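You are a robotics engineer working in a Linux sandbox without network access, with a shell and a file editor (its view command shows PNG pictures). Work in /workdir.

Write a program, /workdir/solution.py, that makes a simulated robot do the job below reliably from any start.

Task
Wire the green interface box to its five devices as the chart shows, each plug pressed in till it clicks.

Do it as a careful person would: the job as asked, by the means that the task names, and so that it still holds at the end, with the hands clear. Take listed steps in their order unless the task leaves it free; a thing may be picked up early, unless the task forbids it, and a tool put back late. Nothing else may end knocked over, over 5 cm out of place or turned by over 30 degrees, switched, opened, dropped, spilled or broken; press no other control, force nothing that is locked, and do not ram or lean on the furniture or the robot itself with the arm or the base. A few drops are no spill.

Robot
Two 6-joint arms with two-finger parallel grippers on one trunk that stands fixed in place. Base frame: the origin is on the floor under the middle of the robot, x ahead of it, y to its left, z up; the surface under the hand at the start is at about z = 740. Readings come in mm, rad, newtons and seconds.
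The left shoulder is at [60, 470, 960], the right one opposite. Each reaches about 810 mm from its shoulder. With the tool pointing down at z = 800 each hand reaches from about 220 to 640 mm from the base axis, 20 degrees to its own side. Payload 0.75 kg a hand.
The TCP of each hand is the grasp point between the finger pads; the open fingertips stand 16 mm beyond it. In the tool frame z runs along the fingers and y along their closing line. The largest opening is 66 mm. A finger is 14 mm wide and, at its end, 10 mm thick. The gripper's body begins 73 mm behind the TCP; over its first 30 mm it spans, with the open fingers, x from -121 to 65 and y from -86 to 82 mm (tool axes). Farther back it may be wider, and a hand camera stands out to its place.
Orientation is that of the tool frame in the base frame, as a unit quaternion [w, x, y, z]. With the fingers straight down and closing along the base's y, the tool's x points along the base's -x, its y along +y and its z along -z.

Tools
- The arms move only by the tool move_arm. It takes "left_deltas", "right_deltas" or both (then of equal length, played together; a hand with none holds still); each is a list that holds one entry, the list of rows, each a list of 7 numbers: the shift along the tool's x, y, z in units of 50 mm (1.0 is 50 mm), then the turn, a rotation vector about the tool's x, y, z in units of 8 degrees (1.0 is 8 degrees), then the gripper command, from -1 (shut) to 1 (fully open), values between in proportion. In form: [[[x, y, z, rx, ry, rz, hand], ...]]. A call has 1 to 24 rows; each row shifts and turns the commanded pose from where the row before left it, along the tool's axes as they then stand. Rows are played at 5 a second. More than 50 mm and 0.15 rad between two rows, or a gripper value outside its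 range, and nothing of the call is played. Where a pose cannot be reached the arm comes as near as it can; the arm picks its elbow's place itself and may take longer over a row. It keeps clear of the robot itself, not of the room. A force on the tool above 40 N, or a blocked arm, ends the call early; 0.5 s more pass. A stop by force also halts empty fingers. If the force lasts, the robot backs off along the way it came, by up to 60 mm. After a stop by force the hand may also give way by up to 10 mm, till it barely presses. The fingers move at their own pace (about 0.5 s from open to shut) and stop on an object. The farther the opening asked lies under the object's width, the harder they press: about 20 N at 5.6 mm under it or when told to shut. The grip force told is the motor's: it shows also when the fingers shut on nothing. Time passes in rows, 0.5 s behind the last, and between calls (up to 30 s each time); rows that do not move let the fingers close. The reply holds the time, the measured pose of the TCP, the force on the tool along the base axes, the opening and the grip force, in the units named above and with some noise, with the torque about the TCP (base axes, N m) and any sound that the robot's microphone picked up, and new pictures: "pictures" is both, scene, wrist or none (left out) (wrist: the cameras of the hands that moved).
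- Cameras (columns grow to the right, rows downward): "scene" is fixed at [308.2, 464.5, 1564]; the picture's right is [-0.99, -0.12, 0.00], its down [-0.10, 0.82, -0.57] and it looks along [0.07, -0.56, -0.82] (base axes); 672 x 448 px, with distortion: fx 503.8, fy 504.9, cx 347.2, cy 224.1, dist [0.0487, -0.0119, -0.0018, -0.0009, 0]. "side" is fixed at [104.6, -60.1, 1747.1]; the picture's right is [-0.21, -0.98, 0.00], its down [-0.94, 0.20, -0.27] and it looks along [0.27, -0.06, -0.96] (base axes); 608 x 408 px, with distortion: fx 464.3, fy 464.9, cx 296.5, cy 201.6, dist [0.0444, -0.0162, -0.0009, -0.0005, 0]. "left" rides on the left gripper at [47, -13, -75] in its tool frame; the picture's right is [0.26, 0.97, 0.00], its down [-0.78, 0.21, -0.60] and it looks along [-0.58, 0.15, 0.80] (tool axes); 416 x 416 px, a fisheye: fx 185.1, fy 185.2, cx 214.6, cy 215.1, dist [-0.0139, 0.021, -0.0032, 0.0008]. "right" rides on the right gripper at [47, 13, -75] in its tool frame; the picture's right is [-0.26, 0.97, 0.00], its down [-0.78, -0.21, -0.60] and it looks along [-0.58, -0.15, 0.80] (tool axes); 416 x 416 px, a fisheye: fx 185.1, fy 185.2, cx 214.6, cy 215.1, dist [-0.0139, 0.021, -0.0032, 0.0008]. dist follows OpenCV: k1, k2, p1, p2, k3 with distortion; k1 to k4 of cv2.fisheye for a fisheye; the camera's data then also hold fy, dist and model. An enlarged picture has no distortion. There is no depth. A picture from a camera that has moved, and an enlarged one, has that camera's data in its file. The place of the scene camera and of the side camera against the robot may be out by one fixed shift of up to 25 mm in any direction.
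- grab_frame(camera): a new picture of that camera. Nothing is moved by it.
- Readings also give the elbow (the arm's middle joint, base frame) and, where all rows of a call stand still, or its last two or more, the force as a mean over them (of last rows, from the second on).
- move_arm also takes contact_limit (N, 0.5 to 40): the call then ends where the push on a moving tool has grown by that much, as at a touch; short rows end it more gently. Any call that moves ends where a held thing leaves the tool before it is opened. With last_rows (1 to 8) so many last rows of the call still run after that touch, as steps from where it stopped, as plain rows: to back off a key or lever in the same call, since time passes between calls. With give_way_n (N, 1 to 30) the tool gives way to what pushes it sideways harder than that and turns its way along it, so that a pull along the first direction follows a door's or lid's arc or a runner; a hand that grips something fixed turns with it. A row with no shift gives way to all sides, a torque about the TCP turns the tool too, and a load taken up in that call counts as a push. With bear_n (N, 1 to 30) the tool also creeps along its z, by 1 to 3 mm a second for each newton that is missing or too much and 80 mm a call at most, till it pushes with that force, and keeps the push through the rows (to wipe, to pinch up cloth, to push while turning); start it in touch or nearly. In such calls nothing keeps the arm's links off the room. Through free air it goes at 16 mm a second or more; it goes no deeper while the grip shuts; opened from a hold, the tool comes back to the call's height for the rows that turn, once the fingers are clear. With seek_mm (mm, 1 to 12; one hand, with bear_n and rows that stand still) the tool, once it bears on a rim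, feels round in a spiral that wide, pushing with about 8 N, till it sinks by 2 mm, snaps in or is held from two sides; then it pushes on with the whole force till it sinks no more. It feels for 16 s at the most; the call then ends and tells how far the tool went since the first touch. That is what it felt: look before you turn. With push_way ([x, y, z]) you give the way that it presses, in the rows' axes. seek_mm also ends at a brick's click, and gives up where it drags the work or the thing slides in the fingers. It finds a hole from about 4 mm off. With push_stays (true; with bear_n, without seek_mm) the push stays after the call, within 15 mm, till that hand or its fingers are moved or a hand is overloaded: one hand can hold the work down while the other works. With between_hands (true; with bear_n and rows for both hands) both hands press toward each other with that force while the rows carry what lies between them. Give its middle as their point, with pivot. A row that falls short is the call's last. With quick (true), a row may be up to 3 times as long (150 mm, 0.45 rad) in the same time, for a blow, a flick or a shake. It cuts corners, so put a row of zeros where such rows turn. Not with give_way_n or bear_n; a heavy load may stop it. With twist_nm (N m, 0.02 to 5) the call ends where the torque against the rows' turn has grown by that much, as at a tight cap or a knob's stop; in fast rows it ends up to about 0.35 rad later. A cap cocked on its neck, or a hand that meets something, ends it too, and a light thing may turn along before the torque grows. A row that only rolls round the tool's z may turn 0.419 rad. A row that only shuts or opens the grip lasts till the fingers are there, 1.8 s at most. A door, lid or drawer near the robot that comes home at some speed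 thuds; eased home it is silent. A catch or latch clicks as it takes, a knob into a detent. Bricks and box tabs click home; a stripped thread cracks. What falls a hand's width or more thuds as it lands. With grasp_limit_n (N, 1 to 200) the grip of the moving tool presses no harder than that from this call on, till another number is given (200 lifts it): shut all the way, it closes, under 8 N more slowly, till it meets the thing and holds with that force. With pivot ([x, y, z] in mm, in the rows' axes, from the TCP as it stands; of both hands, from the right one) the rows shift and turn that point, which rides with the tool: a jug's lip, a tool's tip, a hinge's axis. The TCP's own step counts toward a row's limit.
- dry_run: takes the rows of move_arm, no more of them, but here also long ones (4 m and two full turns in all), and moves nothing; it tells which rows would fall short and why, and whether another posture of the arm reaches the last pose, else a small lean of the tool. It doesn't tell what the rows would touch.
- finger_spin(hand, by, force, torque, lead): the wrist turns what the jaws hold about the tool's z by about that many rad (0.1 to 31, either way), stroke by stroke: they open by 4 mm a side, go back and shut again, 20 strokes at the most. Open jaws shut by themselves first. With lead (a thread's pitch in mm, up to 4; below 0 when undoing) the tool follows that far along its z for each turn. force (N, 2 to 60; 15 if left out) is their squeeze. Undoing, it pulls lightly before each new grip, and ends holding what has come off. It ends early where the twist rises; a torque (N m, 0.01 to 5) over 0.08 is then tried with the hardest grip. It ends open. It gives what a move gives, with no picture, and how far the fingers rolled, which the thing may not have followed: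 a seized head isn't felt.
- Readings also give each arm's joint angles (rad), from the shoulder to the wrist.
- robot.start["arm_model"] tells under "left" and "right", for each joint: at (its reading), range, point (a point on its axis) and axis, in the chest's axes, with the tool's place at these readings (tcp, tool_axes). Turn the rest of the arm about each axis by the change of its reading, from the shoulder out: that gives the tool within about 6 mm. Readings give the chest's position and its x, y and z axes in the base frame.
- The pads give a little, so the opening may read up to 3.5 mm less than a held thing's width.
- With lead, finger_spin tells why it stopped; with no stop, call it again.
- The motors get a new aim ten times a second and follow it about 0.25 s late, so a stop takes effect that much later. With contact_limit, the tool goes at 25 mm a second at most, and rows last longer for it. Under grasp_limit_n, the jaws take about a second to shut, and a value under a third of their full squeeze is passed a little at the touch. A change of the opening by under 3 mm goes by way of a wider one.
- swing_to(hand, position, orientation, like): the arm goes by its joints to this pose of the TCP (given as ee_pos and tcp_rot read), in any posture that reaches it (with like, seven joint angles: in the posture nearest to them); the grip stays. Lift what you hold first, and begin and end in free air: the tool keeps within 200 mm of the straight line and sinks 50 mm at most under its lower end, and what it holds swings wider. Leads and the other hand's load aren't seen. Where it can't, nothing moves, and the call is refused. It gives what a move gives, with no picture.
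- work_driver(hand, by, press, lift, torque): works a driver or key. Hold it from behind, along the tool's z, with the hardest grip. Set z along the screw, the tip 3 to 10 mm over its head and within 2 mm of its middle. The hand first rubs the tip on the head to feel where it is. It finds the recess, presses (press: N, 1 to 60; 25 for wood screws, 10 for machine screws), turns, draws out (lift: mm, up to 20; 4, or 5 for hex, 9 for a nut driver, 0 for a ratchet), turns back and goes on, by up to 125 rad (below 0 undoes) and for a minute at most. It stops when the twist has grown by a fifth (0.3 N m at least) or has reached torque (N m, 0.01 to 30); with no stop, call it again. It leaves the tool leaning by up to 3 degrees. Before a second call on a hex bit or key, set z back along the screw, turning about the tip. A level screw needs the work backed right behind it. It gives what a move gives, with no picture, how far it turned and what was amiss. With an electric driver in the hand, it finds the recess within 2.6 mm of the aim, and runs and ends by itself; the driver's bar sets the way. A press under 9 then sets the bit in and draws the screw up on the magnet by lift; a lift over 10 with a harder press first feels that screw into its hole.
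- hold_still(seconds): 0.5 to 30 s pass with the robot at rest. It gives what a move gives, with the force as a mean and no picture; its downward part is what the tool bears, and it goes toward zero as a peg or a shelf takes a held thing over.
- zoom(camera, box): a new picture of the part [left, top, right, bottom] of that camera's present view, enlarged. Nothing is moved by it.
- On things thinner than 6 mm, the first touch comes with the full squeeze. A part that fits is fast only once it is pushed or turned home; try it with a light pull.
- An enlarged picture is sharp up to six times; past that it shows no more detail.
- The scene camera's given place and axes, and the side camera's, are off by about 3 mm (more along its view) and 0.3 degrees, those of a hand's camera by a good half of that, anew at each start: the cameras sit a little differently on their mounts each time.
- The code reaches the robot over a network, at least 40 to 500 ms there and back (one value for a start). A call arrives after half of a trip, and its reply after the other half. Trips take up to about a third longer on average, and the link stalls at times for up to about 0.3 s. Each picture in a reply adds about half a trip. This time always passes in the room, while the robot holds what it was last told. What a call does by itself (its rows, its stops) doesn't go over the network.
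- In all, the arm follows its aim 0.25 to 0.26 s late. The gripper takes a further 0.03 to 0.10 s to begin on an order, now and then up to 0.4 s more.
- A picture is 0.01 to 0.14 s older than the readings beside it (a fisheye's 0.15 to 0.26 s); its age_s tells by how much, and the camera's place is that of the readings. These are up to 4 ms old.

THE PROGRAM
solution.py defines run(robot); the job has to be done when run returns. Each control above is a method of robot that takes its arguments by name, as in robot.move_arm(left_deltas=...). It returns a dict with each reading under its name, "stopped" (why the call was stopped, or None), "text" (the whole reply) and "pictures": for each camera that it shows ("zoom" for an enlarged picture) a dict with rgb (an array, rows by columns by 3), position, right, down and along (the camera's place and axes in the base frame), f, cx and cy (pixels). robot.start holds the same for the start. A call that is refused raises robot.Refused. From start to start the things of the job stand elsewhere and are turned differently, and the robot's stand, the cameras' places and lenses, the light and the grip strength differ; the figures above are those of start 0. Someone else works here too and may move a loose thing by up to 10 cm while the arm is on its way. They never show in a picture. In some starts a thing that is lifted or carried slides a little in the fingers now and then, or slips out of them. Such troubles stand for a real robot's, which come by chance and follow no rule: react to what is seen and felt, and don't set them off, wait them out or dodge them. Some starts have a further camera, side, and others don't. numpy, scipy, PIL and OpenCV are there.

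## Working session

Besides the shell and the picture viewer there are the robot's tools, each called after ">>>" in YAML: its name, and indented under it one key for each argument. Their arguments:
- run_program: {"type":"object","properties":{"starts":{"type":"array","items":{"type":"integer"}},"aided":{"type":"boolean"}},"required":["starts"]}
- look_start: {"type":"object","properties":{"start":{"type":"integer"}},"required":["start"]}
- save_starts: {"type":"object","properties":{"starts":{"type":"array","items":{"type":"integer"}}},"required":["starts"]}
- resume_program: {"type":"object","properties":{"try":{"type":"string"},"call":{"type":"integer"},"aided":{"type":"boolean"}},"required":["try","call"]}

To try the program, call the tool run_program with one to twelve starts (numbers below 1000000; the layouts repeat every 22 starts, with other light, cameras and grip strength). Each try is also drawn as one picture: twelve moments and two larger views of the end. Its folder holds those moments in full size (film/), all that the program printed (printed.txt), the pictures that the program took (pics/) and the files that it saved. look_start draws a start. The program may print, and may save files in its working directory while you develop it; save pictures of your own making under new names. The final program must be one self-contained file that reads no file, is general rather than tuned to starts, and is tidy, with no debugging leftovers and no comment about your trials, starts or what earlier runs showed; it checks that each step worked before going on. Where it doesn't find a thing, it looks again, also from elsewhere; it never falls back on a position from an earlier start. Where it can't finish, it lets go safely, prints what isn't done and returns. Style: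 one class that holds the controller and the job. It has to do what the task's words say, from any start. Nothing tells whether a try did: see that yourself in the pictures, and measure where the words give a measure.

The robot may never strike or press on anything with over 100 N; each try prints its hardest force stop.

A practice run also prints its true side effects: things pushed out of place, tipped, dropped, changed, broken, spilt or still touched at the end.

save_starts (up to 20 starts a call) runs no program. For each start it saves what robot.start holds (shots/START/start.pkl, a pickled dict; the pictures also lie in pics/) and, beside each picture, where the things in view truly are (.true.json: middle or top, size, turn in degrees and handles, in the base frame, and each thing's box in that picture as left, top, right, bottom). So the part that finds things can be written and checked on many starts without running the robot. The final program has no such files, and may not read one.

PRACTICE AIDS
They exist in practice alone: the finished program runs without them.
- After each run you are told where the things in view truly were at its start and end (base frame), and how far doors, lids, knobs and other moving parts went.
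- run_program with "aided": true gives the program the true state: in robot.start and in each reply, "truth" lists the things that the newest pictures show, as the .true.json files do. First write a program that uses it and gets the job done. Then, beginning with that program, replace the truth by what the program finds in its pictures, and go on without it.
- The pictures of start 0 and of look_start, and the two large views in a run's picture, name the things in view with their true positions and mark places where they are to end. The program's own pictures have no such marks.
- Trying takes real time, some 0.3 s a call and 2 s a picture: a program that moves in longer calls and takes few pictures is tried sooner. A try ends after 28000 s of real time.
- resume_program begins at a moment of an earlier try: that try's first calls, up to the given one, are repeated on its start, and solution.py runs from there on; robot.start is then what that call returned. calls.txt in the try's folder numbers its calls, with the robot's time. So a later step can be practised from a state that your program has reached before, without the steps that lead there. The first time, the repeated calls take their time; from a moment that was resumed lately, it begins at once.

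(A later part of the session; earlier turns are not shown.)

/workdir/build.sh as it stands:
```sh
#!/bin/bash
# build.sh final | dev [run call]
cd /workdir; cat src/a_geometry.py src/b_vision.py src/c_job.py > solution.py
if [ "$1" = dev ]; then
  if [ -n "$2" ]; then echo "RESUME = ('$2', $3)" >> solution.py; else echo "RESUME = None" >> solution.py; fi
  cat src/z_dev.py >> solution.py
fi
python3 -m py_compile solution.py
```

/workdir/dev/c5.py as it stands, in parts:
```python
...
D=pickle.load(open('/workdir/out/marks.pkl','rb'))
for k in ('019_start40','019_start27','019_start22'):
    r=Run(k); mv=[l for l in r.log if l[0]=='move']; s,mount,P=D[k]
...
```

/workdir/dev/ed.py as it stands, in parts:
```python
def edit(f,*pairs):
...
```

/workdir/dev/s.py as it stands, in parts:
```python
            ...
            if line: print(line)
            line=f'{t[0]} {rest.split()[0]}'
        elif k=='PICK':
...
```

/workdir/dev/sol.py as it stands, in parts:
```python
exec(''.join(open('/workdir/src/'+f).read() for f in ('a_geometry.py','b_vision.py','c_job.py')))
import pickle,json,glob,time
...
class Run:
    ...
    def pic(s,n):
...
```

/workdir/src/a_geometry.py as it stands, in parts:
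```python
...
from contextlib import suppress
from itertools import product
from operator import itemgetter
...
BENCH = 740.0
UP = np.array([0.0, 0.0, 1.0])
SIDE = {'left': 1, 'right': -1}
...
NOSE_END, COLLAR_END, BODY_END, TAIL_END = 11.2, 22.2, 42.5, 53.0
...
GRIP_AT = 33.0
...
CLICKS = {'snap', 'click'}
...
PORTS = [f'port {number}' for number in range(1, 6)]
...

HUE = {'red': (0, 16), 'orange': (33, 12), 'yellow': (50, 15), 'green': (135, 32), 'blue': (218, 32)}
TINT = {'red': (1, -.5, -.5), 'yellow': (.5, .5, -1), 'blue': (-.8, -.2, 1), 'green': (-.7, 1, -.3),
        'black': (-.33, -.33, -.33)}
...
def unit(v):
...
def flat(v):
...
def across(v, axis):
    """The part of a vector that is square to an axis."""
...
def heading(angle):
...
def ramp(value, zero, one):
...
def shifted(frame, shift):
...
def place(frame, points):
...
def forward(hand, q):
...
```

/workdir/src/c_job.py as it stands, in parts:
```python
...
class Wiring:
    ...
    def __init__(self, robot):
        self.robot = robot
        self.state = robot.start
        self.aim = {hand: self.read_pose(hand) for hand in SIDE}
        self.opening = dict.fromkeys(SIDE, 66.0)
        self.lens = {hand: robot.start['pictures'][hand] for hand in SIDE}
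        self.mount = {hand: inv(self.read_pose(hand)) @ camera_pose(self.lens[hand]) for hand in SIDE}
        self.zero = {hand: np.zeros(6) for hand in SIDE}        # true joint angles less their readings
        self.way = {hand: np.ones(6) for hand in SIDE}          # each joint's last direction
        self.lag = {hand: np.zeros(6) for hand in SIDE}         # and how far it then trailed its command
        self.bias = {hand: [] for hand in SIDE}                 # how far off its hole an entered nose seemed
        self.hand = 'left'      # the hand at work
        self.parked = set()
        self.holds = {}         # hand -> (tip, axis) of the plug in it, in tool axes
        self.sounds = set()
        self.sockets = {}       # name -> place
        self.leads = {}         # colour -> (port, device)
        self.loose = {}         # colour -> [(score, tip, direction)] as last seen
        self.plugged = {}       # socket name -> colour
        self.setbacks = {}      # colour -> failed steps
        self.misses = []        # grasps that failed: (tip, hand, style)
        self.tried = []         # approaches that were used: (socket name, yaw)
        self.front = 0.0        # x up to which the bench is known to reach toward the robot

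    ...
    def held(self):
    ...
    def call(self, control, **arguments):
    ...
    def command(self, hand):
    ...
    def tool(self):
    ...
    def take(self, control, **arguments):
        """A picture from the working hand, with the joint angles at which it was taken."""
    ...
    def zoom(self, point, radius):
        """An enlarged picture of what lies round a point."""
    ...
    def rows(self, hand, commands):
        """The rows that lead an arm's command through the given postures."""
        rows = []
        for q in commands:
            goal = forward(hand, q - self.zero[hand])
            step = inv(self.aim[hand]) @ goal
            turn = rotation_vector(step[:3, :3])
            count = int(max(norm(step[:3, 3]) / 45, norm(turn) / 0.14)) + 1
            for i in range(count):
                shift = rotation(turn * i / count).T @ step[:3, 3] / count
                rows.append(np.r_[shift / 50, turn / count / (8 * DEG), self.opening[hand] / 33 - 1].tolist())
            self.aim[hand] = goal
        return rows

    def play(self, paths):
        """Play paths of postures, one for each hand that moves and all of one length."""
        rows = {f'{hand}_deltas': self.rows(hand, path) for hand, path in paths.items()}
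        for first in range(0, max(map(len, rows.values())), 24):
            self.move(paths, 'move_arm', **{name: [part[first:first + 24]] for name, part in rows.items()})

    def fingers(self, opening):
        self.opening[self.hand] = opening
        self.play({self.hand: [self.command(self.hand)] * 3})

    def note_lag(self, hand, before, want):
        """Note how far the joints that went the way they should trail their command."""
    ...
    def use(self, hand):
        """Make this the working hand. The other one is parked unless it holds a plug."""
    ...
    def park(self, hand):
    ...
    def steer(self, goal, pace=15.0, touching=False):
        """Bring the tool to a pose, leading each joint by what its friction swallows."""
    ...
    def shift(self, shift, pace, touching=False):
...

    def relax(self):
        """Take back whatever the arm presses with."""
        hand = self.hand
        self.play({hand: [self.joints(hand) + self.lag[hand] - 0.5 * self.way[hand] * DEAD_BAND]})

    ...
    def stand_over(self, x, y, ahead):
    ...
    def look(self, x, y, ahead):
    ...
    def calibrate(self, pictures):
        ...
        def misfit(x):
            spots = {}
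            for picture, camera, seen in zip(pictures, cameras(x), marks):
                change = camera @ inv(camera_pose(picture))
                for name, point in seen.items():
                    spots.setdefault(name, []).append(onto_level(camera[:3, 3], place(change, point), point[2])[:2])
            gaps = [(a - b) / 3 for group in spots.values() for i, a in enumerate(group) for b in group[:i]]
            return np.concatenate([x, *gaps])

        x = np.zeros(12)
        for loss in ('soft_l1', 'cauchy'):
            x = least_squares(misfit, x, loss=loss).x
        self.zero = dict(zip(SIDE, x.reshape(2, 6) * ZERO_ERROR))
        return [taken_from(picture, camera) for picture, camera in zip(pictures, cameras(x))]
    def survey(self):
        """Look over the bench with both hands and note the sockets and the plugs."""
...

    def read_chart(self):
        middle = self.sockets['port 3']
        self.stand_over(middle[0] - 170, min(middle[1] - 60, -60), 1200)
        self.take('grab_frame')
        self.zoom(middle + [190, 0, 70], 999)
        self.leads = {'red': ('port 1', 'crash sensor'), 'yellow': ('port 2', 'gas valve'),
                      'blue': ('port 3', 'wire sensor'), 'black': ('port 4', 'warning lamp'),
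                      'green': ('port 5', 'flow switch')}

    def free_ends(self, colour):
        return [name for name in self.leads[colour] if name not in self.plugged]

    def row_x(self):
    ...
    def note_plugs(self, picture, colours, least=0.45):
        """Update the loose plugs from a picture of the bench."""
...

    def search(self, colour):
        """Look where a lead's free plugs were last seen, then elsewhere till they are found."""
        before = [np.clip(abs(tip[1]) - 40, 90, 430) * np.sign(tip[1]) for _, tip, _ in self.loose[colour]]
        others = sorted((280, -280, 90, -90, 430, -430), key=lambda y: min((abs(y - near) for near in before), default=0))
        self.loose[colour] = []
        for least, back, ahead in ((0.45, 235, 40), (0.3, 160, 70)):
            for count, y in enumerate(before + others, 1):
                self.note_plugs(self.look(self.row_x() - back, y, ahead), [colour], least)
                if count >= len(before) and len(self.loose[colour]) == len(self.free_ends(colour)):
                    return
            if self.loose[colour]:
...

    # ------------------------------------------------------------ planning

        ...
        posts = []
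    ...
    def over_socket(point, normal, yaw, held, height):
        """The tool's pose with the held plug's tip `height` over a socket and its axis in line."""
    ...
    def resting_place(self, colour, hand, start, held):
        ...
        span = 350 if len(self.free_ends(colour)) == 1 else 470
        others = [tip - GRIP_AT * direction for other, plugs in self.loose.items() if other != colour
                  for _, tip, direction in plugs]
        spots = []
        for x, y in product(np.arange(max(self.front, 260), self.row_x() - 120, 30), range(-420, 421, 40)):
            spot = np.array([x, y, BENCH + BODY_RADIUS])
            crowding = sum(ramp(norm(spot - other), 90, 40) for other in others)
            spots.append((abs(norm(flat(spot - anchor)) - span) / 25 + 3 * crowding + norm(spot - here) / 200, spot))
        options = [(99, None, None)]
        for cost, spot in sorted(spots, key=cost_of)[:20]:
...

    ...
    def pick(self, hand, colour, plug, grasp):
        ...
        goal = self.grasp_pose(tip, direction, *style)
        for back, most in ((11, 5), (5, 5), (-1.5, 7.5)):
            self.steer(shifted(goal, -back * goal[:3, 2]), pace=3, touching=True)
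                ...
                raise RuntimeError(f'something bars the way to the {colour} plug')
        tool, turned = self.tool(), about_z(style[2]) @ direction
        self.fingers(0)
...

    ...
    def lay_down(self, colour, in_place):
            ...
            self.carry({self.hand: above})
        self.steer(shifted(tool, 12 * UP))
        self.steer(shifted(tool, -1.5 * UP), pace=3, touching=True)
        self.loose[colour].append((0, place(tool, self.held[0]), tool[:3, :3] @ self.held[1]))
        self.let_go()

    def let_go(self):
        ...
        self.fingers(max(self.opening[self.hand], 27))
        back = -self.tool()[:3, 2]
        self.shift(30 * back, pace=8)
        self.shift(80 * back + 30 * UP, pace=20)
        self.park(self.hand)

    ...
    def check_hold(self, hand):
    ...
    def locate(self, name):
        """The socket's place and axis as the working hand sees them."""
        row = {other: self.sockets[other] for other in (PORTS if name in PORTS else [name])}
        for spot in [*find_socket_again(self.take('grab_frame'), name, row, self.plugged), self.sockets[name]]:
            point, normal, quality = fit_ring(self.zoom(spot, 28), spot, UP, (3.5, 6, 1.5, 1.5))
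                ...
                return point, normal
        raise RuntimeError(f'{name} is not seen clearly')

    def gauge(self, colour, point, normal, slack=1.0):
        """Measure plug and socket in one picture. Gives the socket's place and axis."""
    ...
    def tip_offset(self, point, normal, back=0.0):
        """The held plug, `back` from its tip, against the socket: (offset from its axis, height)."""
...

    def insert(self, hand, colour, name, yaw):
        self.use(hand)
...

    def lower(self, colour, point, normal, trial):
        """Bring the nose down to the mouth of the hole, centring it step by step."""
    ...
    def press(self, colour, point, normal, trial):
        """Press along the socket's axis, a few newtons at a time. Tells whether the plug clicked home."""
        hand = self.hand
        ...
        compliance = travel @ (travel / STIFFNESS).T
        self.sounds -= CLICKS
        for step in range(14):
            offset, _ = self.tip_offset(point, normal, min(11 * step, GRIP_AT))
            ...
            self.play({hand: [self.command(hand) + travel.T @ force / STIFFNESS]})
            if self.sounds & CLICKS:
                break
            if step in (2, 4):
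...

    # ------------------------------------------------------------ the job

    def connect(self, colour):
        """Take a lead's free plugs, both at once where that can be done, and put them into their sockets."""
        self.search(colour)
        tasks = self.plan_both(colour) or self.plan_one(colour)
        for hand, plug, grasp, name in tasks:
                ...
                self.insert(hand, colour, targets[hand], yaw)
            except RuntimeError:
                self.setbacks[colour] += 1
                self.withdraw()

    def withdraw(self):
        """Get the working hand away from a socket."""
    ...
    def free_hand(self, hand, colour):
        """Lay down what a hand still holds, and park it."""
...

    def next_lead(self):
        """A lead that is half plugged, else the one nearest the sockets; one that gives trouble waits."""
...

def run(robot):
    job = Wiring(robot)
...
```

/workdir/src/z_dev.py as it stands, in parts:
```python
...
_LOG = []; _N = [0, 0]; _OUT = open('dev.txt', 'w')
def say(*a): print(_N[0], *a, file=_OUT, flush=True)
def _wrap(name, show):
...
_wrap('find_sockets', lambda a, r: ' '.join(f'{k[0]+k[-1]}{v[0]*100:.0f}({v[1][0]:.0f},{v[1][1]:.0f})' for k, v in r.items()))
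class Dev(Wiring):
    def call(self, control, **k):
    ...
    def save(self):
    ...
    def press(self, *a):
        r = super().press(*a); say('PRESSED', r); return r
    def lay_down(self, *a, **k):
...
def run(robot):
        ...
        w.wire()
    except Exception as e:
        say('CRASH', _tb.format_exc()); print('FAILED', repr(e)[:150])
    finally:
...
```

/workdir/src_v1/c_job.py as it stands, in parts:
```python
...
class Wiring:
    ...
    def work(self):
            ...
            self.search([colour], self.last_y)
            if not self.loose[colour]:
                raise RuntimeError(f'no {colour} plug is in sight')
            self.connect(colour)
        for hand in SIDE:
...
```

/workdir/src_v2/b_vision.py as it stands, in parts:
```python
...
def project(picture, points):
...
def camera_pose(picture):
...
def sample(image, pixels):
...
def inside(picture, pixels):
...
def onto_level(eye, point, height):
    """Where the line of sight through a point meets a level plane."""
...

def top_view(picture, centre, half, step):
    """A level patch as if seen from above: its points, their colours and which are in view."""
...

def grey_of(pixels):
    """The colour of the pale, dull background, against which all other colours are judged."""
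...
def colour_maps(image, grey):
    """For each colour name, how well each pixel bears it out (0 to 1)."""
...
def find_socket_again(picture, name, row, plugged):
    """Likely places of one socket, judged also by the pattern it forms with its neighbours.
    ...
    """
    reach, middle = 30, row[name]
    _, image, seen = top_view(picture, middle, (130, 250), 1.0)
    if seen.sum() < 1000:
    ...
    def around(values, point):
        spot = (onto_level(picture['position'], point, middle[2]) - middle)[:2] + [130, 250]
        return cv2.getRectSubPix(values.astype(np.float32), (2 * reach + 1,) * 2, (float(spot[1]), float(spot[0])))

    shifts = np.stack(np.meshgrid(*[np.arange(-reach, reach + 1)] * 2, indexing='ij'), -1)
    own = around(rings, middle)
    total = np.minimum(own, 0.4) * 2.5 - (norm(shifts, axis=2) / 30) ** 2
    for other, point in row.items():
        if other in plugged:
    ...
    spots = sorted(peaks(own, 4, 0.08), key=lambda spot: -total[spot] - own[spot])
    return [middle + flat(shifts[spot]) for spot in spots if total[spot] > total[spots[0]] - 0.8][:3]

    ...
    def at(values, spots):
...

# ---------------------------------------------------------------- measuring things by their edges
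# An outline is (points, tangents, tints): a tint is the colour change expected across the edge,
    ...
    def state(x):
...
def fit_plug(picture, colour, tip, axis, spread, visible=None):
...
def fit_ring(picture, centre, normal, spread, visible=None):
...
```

View /workdir/out/a.png

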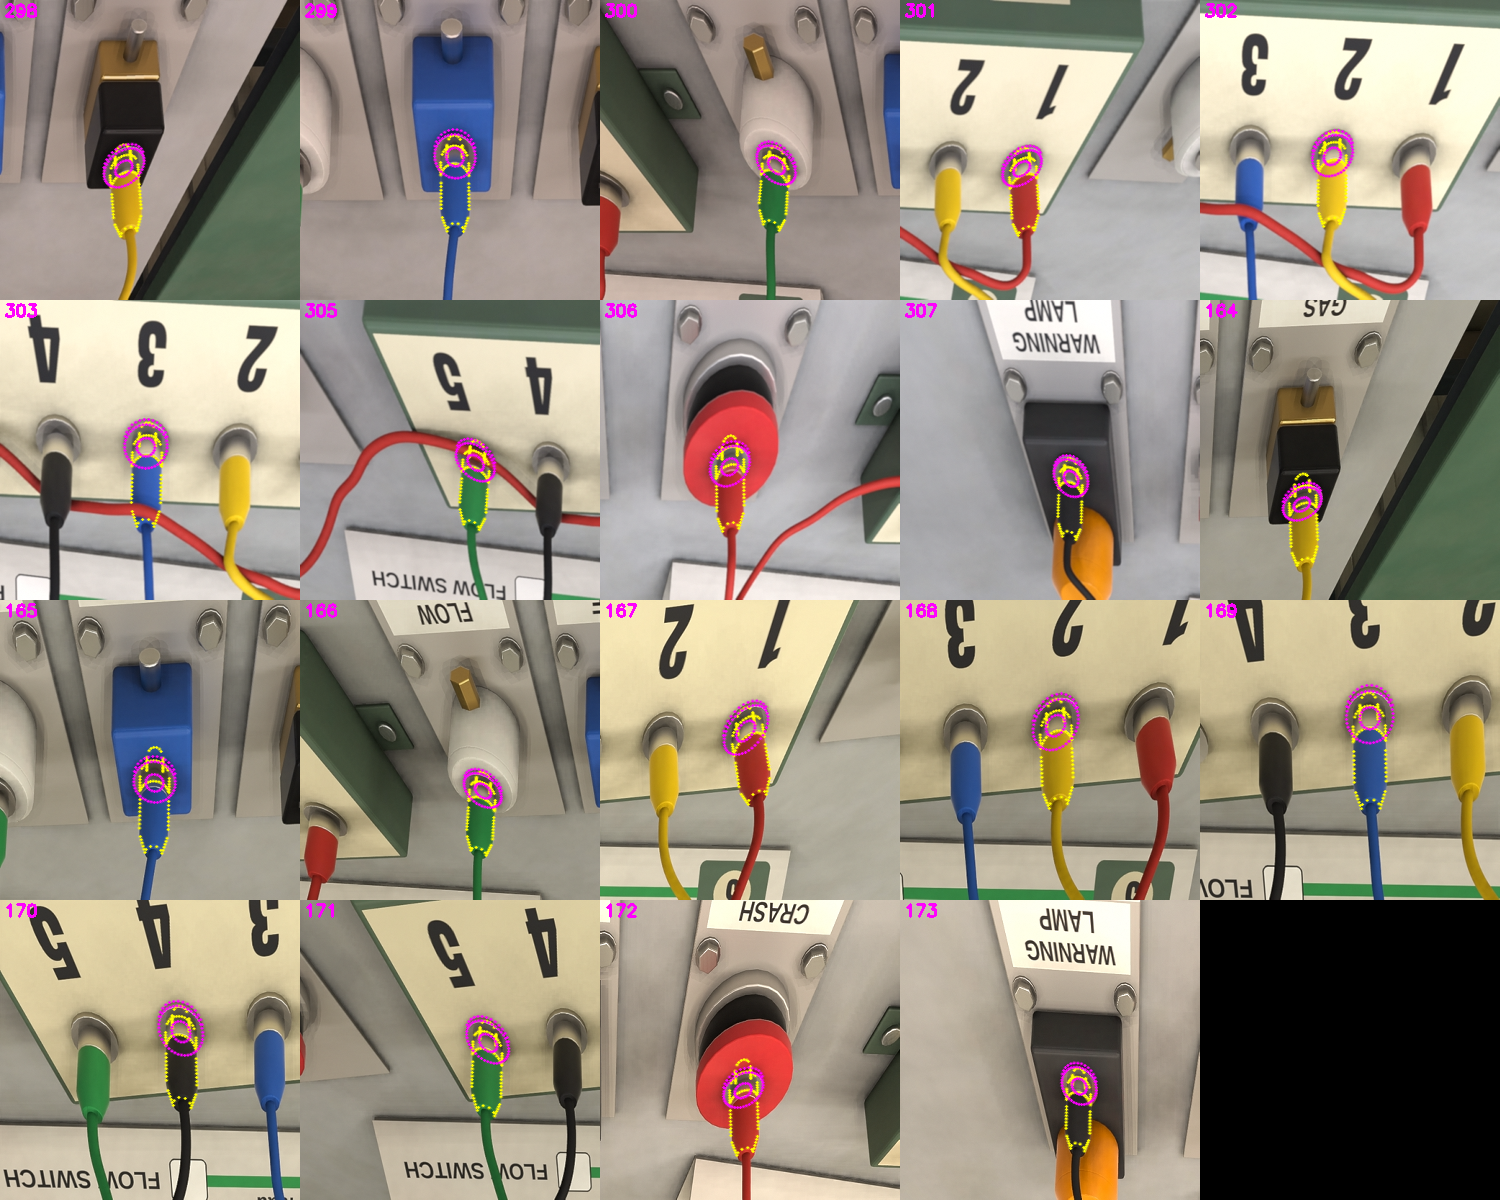

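```bash
cd /workdir/dev; cp -r ../src ../src_v3; cat > /tmp/e1.py <<'E'
from ed import edit
edit('a_geometry.py',
"'yellow': (50, 15)","'yellow': (55, 18)",
"from itertools import product","from itertools import combinations, permutations, product",
"HUE = {","""SIGN_COLOUR = {'gas valve': 'black', 'wire sensor': 'blue', 'flow switch': 'white', 'crash sensor': 'red',
               'warning lamp': 'orange'}
HUE = {""")
edit('b_vision.py',
("def top_view(","def grey_of("),'''def view_of(picture, points):
    """The colours at a grid of points, and which of them are in view."""
    pixels, rays = project(picture, points), points - picture['position']
    seen = (rays @ picture['along'] > 0.47 * norm(rays, axis=2)) & inside(picture, pixels)
    return sample(picture['rgb'].astype(np.float32), pixels), seen


def top_view(picture, centre, half, step):
    """A level patch as if seen from above: its points, their colours and which are in view."""
    xs, ys = (centre[i] + np.arange(-half[i], half[i], step) for i in (0, 1))
    points = np.stack(np.broadcast_arrays(xs[:, None], ys[None], centre[2]), -1)
    return points, *view_of(picture, points)


''',
"    reach, middle = 30, row[name]\n","    reach, middle, eye = 55, row[name], picture['position']\n",
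"onto_level(picture['position'], point, middle[2]) - middle","onto_level(eye, point, middle[2]) - middle",
("    shifts = np.stack(np.meshgrid(*[np.arange(-reach","    for other, point in row.items"),'''    rays = top_view(picture, middle, (reach, reach), 1.0)[0] - eye
    nearest = eye + rays * (rays @ (middle - eye) / (rays ** 2).sum(2))[..., None]
    own = around(rings, middle)
    total = np.minimum(own, 0.4) * 2.5 - (norm(nearest - middle, axis=2) / 25) ** 2
''',
"(2 * reach + 1,) * 2, (float(spot[1]), float(spot[0])))","(2 * reach,) * 2, tuple(spot[::-1] - 0.5))",
"return [middle + flat(shifts[spot]) for spot","return [nearest[spot] for spot",
"# ---------------------------------------------------------------- measuring things by their edges",'''def trace_lead(pictures, colour, start, end, reach):
    """The smoothest line between two points that keeps to a lead's colour, and how well that shows along it."""
    line, offsets = np.linspace(start, end, int(norm(end - start) / 1.5) + 2), np.arange(-reach, reach + 1.0)
    line[:, 2] = BENCH + 4
    grid = line[:, None] + np.outer(offsets, unit(np.cross(UP, end - start)))
    evidence, closest = np.zeros(grid.shape[:2]), np.full(grid.shape[:2], np.inf)
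    for picture in pictures:
        image, seen = view_of(picture, grid)
        distance = np.where(seen, norm(line - picture['position'], axis=1)[:, None], np.inf)
        if (distance < closest).any():
            values = cv2.blur(colour_maps(image, grey_of(image[seen]))[colour], (3, 1))
            evidence, closest = np.where(distance < closest, values, evidence), np.minimum(distance, closest)
    pinned, bending = (offsets / 6) ** 2, 0.08 * (offsets[:, None] - offsets) ** 2
    total, sources = -pinned, []
    for row in evidence:
        sources.append((total - bending).argmax(1))
        total = (total - bending).max(1) + row
    path = [(total - pinned).argmax()]
    for source in sources[:0:-1]:
        path.append(source[path[-1]])
    chosen = np.arange(len(line)), path[::-1]
    return grid[chosen], evidence[chosen]


def gaps_to(points, others):
    """For each point, how far it is from the nearest of the others, seen from above."""
    return norm(points[:, None, :2] - others[:, :2], axis=2).min(1)


def read_chart(picture, centre):
    """The chart's rows from the top down as (colour of the line, device at its end); none if they are unclear."""
    slant = np.array([np.sin(0.4), 0, np.cos(0.4)])
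    points = centre + np.arange(200, -200, -1.5)[:, None, None] * slant + np.outer(np.arange(420, -420, -1.5), [0, 1, 0])
    image, seen = view_of(picture, points)
    maps, lines = colour_maps(image, grey_of(image[seen])), {}
    for colour in TINT:
        mask = ((maps[colour] > 0.4) & seen).astype(np.uint8)
        thick = cv2.dilate(cv2.erode(mask, np.ones((13, 3))), np.ones((17, 5)))
        count, labels = cv2.connectedComponents(cv2.morphologyEx(mask * (1 - thick), cv2.MORPH_OPEN, np.ones((1, 15))))
        lines[colour] = []
        for label in range(1, count):
            rows, columns = np.nonzero(labels == label)
            if 50 < np.ptp(columns) < 150:
                lines[colour].append((columns.min(), columns.max(), rows[columns > columns.max() - 8].mean()))
    best, best_score = [], 0.4
    for choice in product(*lines.values()):
        starts, ends, rows = np.array(sorted(choice, key=itemgetter(2))).T
        steps = np.diff(rows)
        if steps.min() > max(0.75 * steps.max(), 15) and max(np.ptp(np.diff(starts)), np.ptp(np.diff(ends))) < 25:
            colours = sorted(lines, key=lambda colour: dict(zip(lines, choice))[colour][2])
            signs = [{device: cv2.getRectSubPix(maps[colour], (7, 7), (end + 10, row)).mean()
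                      for device, colour in SIGN_COLOUR.items()} for end, row in zip(ends, rows)]
            for devices in permutations(SIGN_COLOUR):
                score = min(sign[device] for sign, device in zip(signs, devices))
                if score > best_score:
                    best, best_score = list(zip(colours, devices)), score
    return best


# ---------------------------------------------------------------- measuring things by their edges''')
edit('c_job.py',
"        self.plugged = {} ","        self.courses = {}       # colour -> points along a lead that lies on the bench\n        self.plugged = {} ",
'''        """Play paths of postures, one for each hand that moves and all of one length."""
        rows = {f'{hand}_deltas': self.rows(hand, path) for hand, path in paths.items()}
''','''        """Play paths of postures, one for each hand that moves and all of one length, and come to rest."""
        rows = {f'{hand}_deltas': self.rows(hand, [*path, path[-1], path[-1]]) for hand, path in paths.items()}
''',
"[self.command(self.hand)] * 3}","[self.command(self.hand)]}",
"        self.aim[hand] = goal\n        self.note_lag(hand, before","        self.aim[hand] = goal\n        self.call('hold_still', seconds=0.5)\n        self.note_lag(hand, before",
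"    def relax(self):",'''    def sink(self, goal, way, start):
        """From `start` short of a pose, go along `way` till something is touched. Gives how far short that is."""
        def short():
            return (goal - self.tool())[:3, 3] @ way

        def push():
            return (forward(self.hand, self.command(self.hand)) - self.tool())[:3, 3] @ way

        self.steer(shifted(goal, -start * way), pace=4, touching=True)
        free = push()
        for _ in range(12):
            if short() < -3 or push() > free + 2.5:
                break
            self.steer(shifted(goal, (2.5 - short()) * way), pace=3, touching=True)
        self.relax()
        return short()

    def relax(self):''',
'''            gaps = [(a - b) / 3 for group in spots.values() for i, a in enumerate(group) for b in group[:i]]
            return np.concatenate([x, *gaps])

        x = np.zeros(12)
        for loss in ('soft_l1', 'cauchy'):
            x = least_squares(misfit, x, loss=loss).x
''','''            gaps = [(a - b) * np.sqrt(2 * np.log1p((a - b) @ (a - b) / 150) / len(group)) / (norm(a - b) + 1e-6)
                    * (1.2 if name in PORTS else 2.4) for name, group in spots.items() for a, b in combinations(group, 2)]
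            return np.concatenate([x, *gaps])

        x = least_squares(misfit, np.zeros(12)).x
''',
("    def read_chart(self):","    def free_ends("),'''    def study_chart(self):
        middle = self.sockets['port 3']
        for back, aside in ((170, -70), (170, 70), (240, -200), (240, 200), (110, -20), (110, 120)):
            picture = self.look(middle[0] - back, middle[1] + aside, back + 280)
            rows = read_chart(picture, middle + [190, 0, 80])
            if rows:
                self.leads = {colour: (port, device) for port, (colour, device) in zip(PORTS, rows)}
                self.setbacks = dict.fromkeys(self.leads, 0)
                return
        raise RuntimeError('the chart cannot be read')

''',
("    def search(self, colour):","    # ------------------------------------------------------------ planning"),'''    def search(self, colours):
        """Look over the bench for the loose plugs, from more places if need be, and trace the leads between them."""
        self.loose = {colour: [] for colour in colours}
        pictures, middle = [], self.sockets['port 3'][1] + 30
        for (least, back, ahead), aside in product(((0.45, 235, 40), (0.3, 160, 70)), (260, -260, 90, -90, 420, -420)):
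            missing = [colour for colour in colours if len(self.loose[colour]) < len(self.free_ends(colour))]
            if len(pictures) >= 2 and not missing:
                break
            pictures.append(self.look(self.row_x() - back, np.clip(middle + aside, -450, 450), ahead))
            self.note_plugs(pictures[-1], colours if least > 0.4 else missing, least)
        self.courses = {}
        for colour, plugs in self.loose.items():
            if len(plugs) == 2:
                ends = [tip - 28 * direction for _, tip, direction in plugs]
                self.courses[colour] = trace_lead(pictures, colour, *ends, 160)[0]

    def outline_of(self, colour):
        """Points along a lead and its plugs, as far as they are known to lie on the bench."""
        plugs = [tip - np.outer(np.arange(0, TAIL_END, 2), direction) for _, tip, direction in self.loose[colour]]
        return np.vstack([self.courses.get(colour, np.zeros((0, 3))), *plugs])

    def hidden_length(self, colour):
        """How much of a lead lies under others, from a close look at each place where it meets one."""
        course = self.courses[colour]
        others = np.vstack([self.outline_of(other) for other in self.loose if other != colour] + [np.zeros((1, 3))])
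        gaps, hidden = gaps_to(course, others), 0
        while gaps.min() < 7:
            middle = gaps.argmin()
            first, last = max(middle - 35, 0), min(middle + 35, len(course) - 1)
            self.stand_over(max(course[middle, 0] - 50, 290), course[middle, 1], 50)
            _, shown = trace_lead([self.zoom(course[middle], 75)], colour, course[first], course[last], 30)
            hidden += 1.5 * ramp(shown[5:-5], 0.6, 0.2).sum()
            gaps[max(middle - 28, 0):middle + 28] = 99
        return hidden

    def crowding(self, colour, point):
        """How much other leads are in the way of fingers that take a plug at a point."""
        others = [self.outline_of(other) for other in self.loose if other != colour and self.loose[other]]
        return sum(ramp(gaps_to(point[None], outline)[0], 35, 20) for outline in others)

''',
'''        others = [tip - GRIP_AT * direction for other, plugs in self.loose.items() if other != colour
                  for _, tip, direction in plugs]
''','',
'''            crowding = sum(ramp(norm(spot - other), 90, 40) for other in others)
            spots.append((abs(norm(flat(spot - anchor)) - span) / 25 + 3 * crowding + norm(spot - here) / 200, spot))
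''','''            spots.append((abs(norm(flat(spot - anchor)) - span) / 25 + 3 * self.crowding(colour, spot)
                          + norm(spot - here) / 200, spot))
''',
("        for back, most in ((11, 5)","        tool, turned = self.tool()"),'''        short = self.sink(goal, goal[:3, 2], 12)
        if short > 12.5:
            raise RuntimeError(f'something bars the way to the {colour} plug')
        if style[2]:
            self.fingers(21)
            self.sink(goal, goal[:3, 2], short - 1)
''',
'''        self.steer(shifted(tool, 12 * UP))
        self.steer(shifted(tool, -1.5 * UP), pace=3, touching=True)
''','''        self.steer(shifted(tool, 25 * UP))
        self.sink(shifted(tool, -3 * UP), -UP, 15)
''',
'''        back = -self.tool()[:3, 2]
        self.shift(30 * back, pace=8)
        self.shift(80 * back + 30 * UP, pace=20)
''','''        if self.tool()[2, 3] < BENCH + 170:
            back = -self.tool()[:3, 2]
            self.shift(30 * back, pace=8)
            self.shift(80 * back + 30 * UP, pace=20)
''',
("        for spot in [*find_socket_again(","        raise RuntimeError(f'{name} is not seen clearly')"),'''        for shift in ((0, 0, 0), (-10, 15, 25), (0, -30, 15)):
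            if any(shift):
                self.shift(np.array(shift), pace=10)
            for spot in find_socket_again(self.take('grab_frame'), name, row, self.plugged):
                point, normal, quality = fit_ring(self.zoom(spot, 28), spot, UP, (3, 10, 1.5, 1.5))
                if quality > 0.36:
                    return point, normal
''',
("    def insert(self, hand","    def lower("),'''    def clicked(self):
        return bool(self.sounds & CLICKS)

    def insert(self, hand, colour, name, yaw):
        """Plug in what a hand holds, and let go. A plug that has clicked is never pulled at."""
        self.use(hand)
        self.sounds -= CLICKS
        try:
            self.guide(colour, name, yaw)
        except RuntimeError:
            if not self.clicked():
                raise
        self.plugged[name] = colour
        del self.holds[hand]
        self.relax()
        self.let_go()

    def guide(self, colour, name, yaw):
        """Lead the plug into its socket by sight. If it lands on the rim, try a little to either side."""
        point, normal = self.locate(name)
        self.steer(self.over_socket(point, normal, yaw, self.held, 27))
        point, normal = self.gauge(colour, point, normal, 2.5)
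        for ahead in (0, 1.2, -1.2, 0, 2.2, -2.2):
            self.check_hold(self.hand)
            self.steer(self.over_socket(point, normal, yaw, self.held, 12), pace=8)
            point, normal = self.lower(colour, *self.gauge(colour, point, normal, 1.5), ahead * heading(yaw))
            self.press(colour, point, normal, ahead * heading(yaw))
            if self.clicked():
                return
            self.relax()
            self.shift((16 - self.tip_offset(point, normal)[1]) * normal, pace=6)
            point, normal = self.gauge(colour, point, normal, 1.5)
        raise RuntimeError(f'the {colour} plug does not go into {name}')

''',
"a few newtons at a time. Tells whether the plug clicked home.","a few newtons at a time, till the plug clicks or is seen to miss.",
"        self.sounds -= CLICKS\n        for step in range(14):","        for step in range(14):",
("            if self.sounds & CLICKS:\n                break","    # ------------------------------------------------------------ the job"),'''            if step in (2, 4) or self.clicked():
                point, normal = self.gauge(colour, point, normal)
                offset, height = self.tip_offset(point, normal)
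                if self.clicked():
                    seeming = across(place(self.tool(), self.held[0]) - point, normal)
                    self.bias[hand] += [0.8 * seeming] if norm(seeming) < 4.5 else []
                    return
                if height < -1.2:
                    trial = offset
                elif step == 4 or height > 0.2:
                    return

''',
"        self.search(colour)\n        tasks","        if not self.loose[colour]:\n            raise RuntimeError(f'no {colour} plug is in sight')\n        tasks",
"            except RuntimeError:\n                self.setbacks[colour] += 1\n                self.withdraw()","            except RuntimeError:\n                self.setbacks[colour] += 1\n                self.withdraw()",
("    def next_lead(self):","def run(robot):"),'''    def next_lead(self, colours):
        """A lead that is half plugged, else one that lies on top, near the sockets. One that gives trouble waits."""
        self.search(colours)
        ranks = {}
        for colour, plugs in self.loose.items():
            free = len(self.free_ends(colour))
            ranks[colour] = 0.3 * self.setbacks[colour] + 2 * (free - len(plugs)) + free
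            for _, tip, direction in plugs:
                ranks[colour] += (0.4 * min(self.crowding(colour, tip - GRIP_AT * direction), 1) - tip[0] / 1000) / len(plugs)
            if colour in self.courses:
                ranks[colour] += 1.5 * ramp(self.hidden_length(colour), 1, 5)
        return min(ranks, key=ranks.get)

    def stands_in(self, name):
        """Whether a socket's plug is seen standing in it from where the working hand is."""
        point = self.sockets[name]
        tip, _, quality = fit_plug(self.zoom(point + 15 * UP, 45), self.plugged[name], point - 10 * UP, -UP,
                                   (6, 8, 1.5, 1.5), lambda points: points[:, 2] > point[2] + 0.5)
        return quality > 0.35

    def check_plugs(self):
        """Look at every plug that was put in, and forget those that are no longer there."""
        for names in (['gas valve', 'wire sensor', 'flow switch'], PORTS, ['crash sensor', 'warning lamp']):
            middle = np.mean([self.sockets[name] for name in names], 0)
            unseen = [name for name in names if name in self.plugged]
            for back, aside in ((190, 0), (150, 70), (150, -70)):
                if unseen:
                    self.stand_over(middle[0] - back, middle[1] + aside, back + 140)
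                    unseen = [name for name in unseen if not self.stands_in(name)]
            for name in unseen:
                del self.plugged[name]

    def prepare(self):
        self.survey()
        self.study_chart()

    def unfinished(self):
        return [colour for colour in self.leads if self.free_ends(colour) and self.setbacks[colour] < 10]

    def wire(self):
        for _ in range(3):
            while colours := self.unfinished():
                colour = colours[0]
                try:
                    colour = self.next_lead(colours)
                    self.connect(colour)
                except RuntimeError:
                    self.setbacks[colour] += 1
                for hand in sorted(set(SIDE) - self.parked, key=lambda hand: hand in self.holds):
                    self.free_hand(hand, colour)
            self.check_plugs()
            if not self.unfinished():
                break
        for hand in SIDE:
            self.park(hand)


''')
edit('z_dev.py',
'''    def connect(self, colour):
        self.save(); say('CONNECT', colour, f"t={self.state['clock']:.0f}")
''','''    def next_lead(self, colours):
        self.save(); say('CONNECT', f"t={self.state['clock']:.0f}")
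        try: c = super().next_lead(colours)
        except RuntimeError as e: say('SETBACK', e); raise
        say('LEAD', c); _LOG.append(('courses', _N[0], dict(self.courses), dict(self.loose)))
        if SURVEY: raise KeyboardInterrupt
        return c
    def hidden_length(self, colour):
        r = super().hidden_length(colour)
        if r: say('HIDDEN', f'{colour[:3]}{r:.0f}')
        return r
    def sink(self, *a):
        r = super().sink(*a); say('SANK', f'{r:.1f}'); return r
    def study_chart(self):
        super().study_chart(); say('CHART', self.leads)
        if [c[:3] + p[-1] + d[0] for c, (p, d) in self.leads.items()] != ['red1c', 'yel2g', 'blu3w', 'bla4w', 'gre5f']: say('NOTE wrong chart')
    def connect(self, colour):
''',
"r = super().press(*a); say('PRESSED', r); return r","super().press(*a); say('PRESSED', self.clicked())",
"    except Exception as e:\n","    except KeyboardInterrupt: pass\n    except Exception as e:\n",
"class Dev(Wiring):","""_wrap('read_chart', lambda a, r: len(r))
_trace = trace_lead
def trace_lead(pictures, colour, *a):
    r = _trace(pictures, colour, *a); _LOG.append(('trace', pictures[0]['n'], colour, a, r, [(p['n'], camera_pose(p)) for p in pictures])); return r
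class Dev(Wiring):""")
E
python3 /tmp/e1.py && cd .. && sed -i 's|  cat src/z_dev.py|  echo "SURVEY = ${SURVEY:-False}" >> solution.py\n  cat src/z_dev.py|' build.sh && SURVEY=True ./build.sh dev && cd dev && python3 - <<'E'
s=open('s.py').read()
s=s.replace("line=f'{t[0]} {rest.split()[0]}'","line=f'{t[0]}'+(' check' if 'check' in rest else '')\n        elif k in('LEAD','HIDDEN'): line+=' '+rest")
open('s.py','w').write(s)
from sol import *
for k,dx,dy in (('22',0,-100),('27',-50,-100),('29',0,0),('36',0,50),('40',0,50),('43',0,0)):
    r=Run('019_start'+k); t0=time.time(); print(k,read_chart(r.pic(8),np.array([554+dx+190,-30+dy,880.])),time.time()-t0)
E
```

```text
Traceback (most recent call last):
  File "/tmp/e1.py", line 1, in <module>
    from ed import edit
ModuleNotFoundError: No module named 'ed'
```

```bash
cd /workdir/dev; PYTHONPATH=. python3 /tmp/e1.py && cd .. && sed -i 's|  cat src/z_dev.py|  echo "SURVEY = ${SURVEY:-False}" >> solution.py\n  cat src/z_dev.py|' build.sh && SURVEY=True ./build.sh dev && cd dev && python3 - <<'E'
s=open('s.py').read()
s=s.replace("line=f'{t[0]} {rest.split()[0]}'","line=f'{t[0]}'+(' check' if 'check' in rest else '')\n        elif k in('LEAD','HIDDEN'): line+=' '+rest")
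open('s.py','w').write(s)
from sol import *
for k,dx,dy in (('22',0,-100),('27',-50,-100),('29',0,0),('36',0,50),('40',0,50),('43',0,0)):
    r=Run('019_start'+k); t0=time.time(); print(k,read_chart(r.pic(8),np.array([554+dx+190,-30+dy,880.])),time.time()-t0)
E
```

```text
22 [('red', 'crash sensor'), ('yellow', 'gas valve'), ('blue', 'wire sensor'), ('black', 'warning lamp'), ('green', 'flow switch')] 0.13068222999572754
27 [('red', 'crash sensor'), ('yellow', 'gas valve'), ('blue', 'wire sensor'), ('black', 'warning lamp'), ('green', 'flow switch')] 0.13625001907348633
29 [('red', 'crash sensor'), ('yellow', 'gas valve'), ('blue', 'wire sensor'), ('black', 'warning lamp'), ('green', 'flow switch')] 0.1343090534210205
36 [] 0.13091015815734863
40 [('red', 'crash sensor'), ('yellow', 'gas valve'), ('blue', 'wire sensor'), ('black', 'warning lamp'), ('green', 'flow switch')] 0.12936854362487793
43 [] 0.13120722770690918
```

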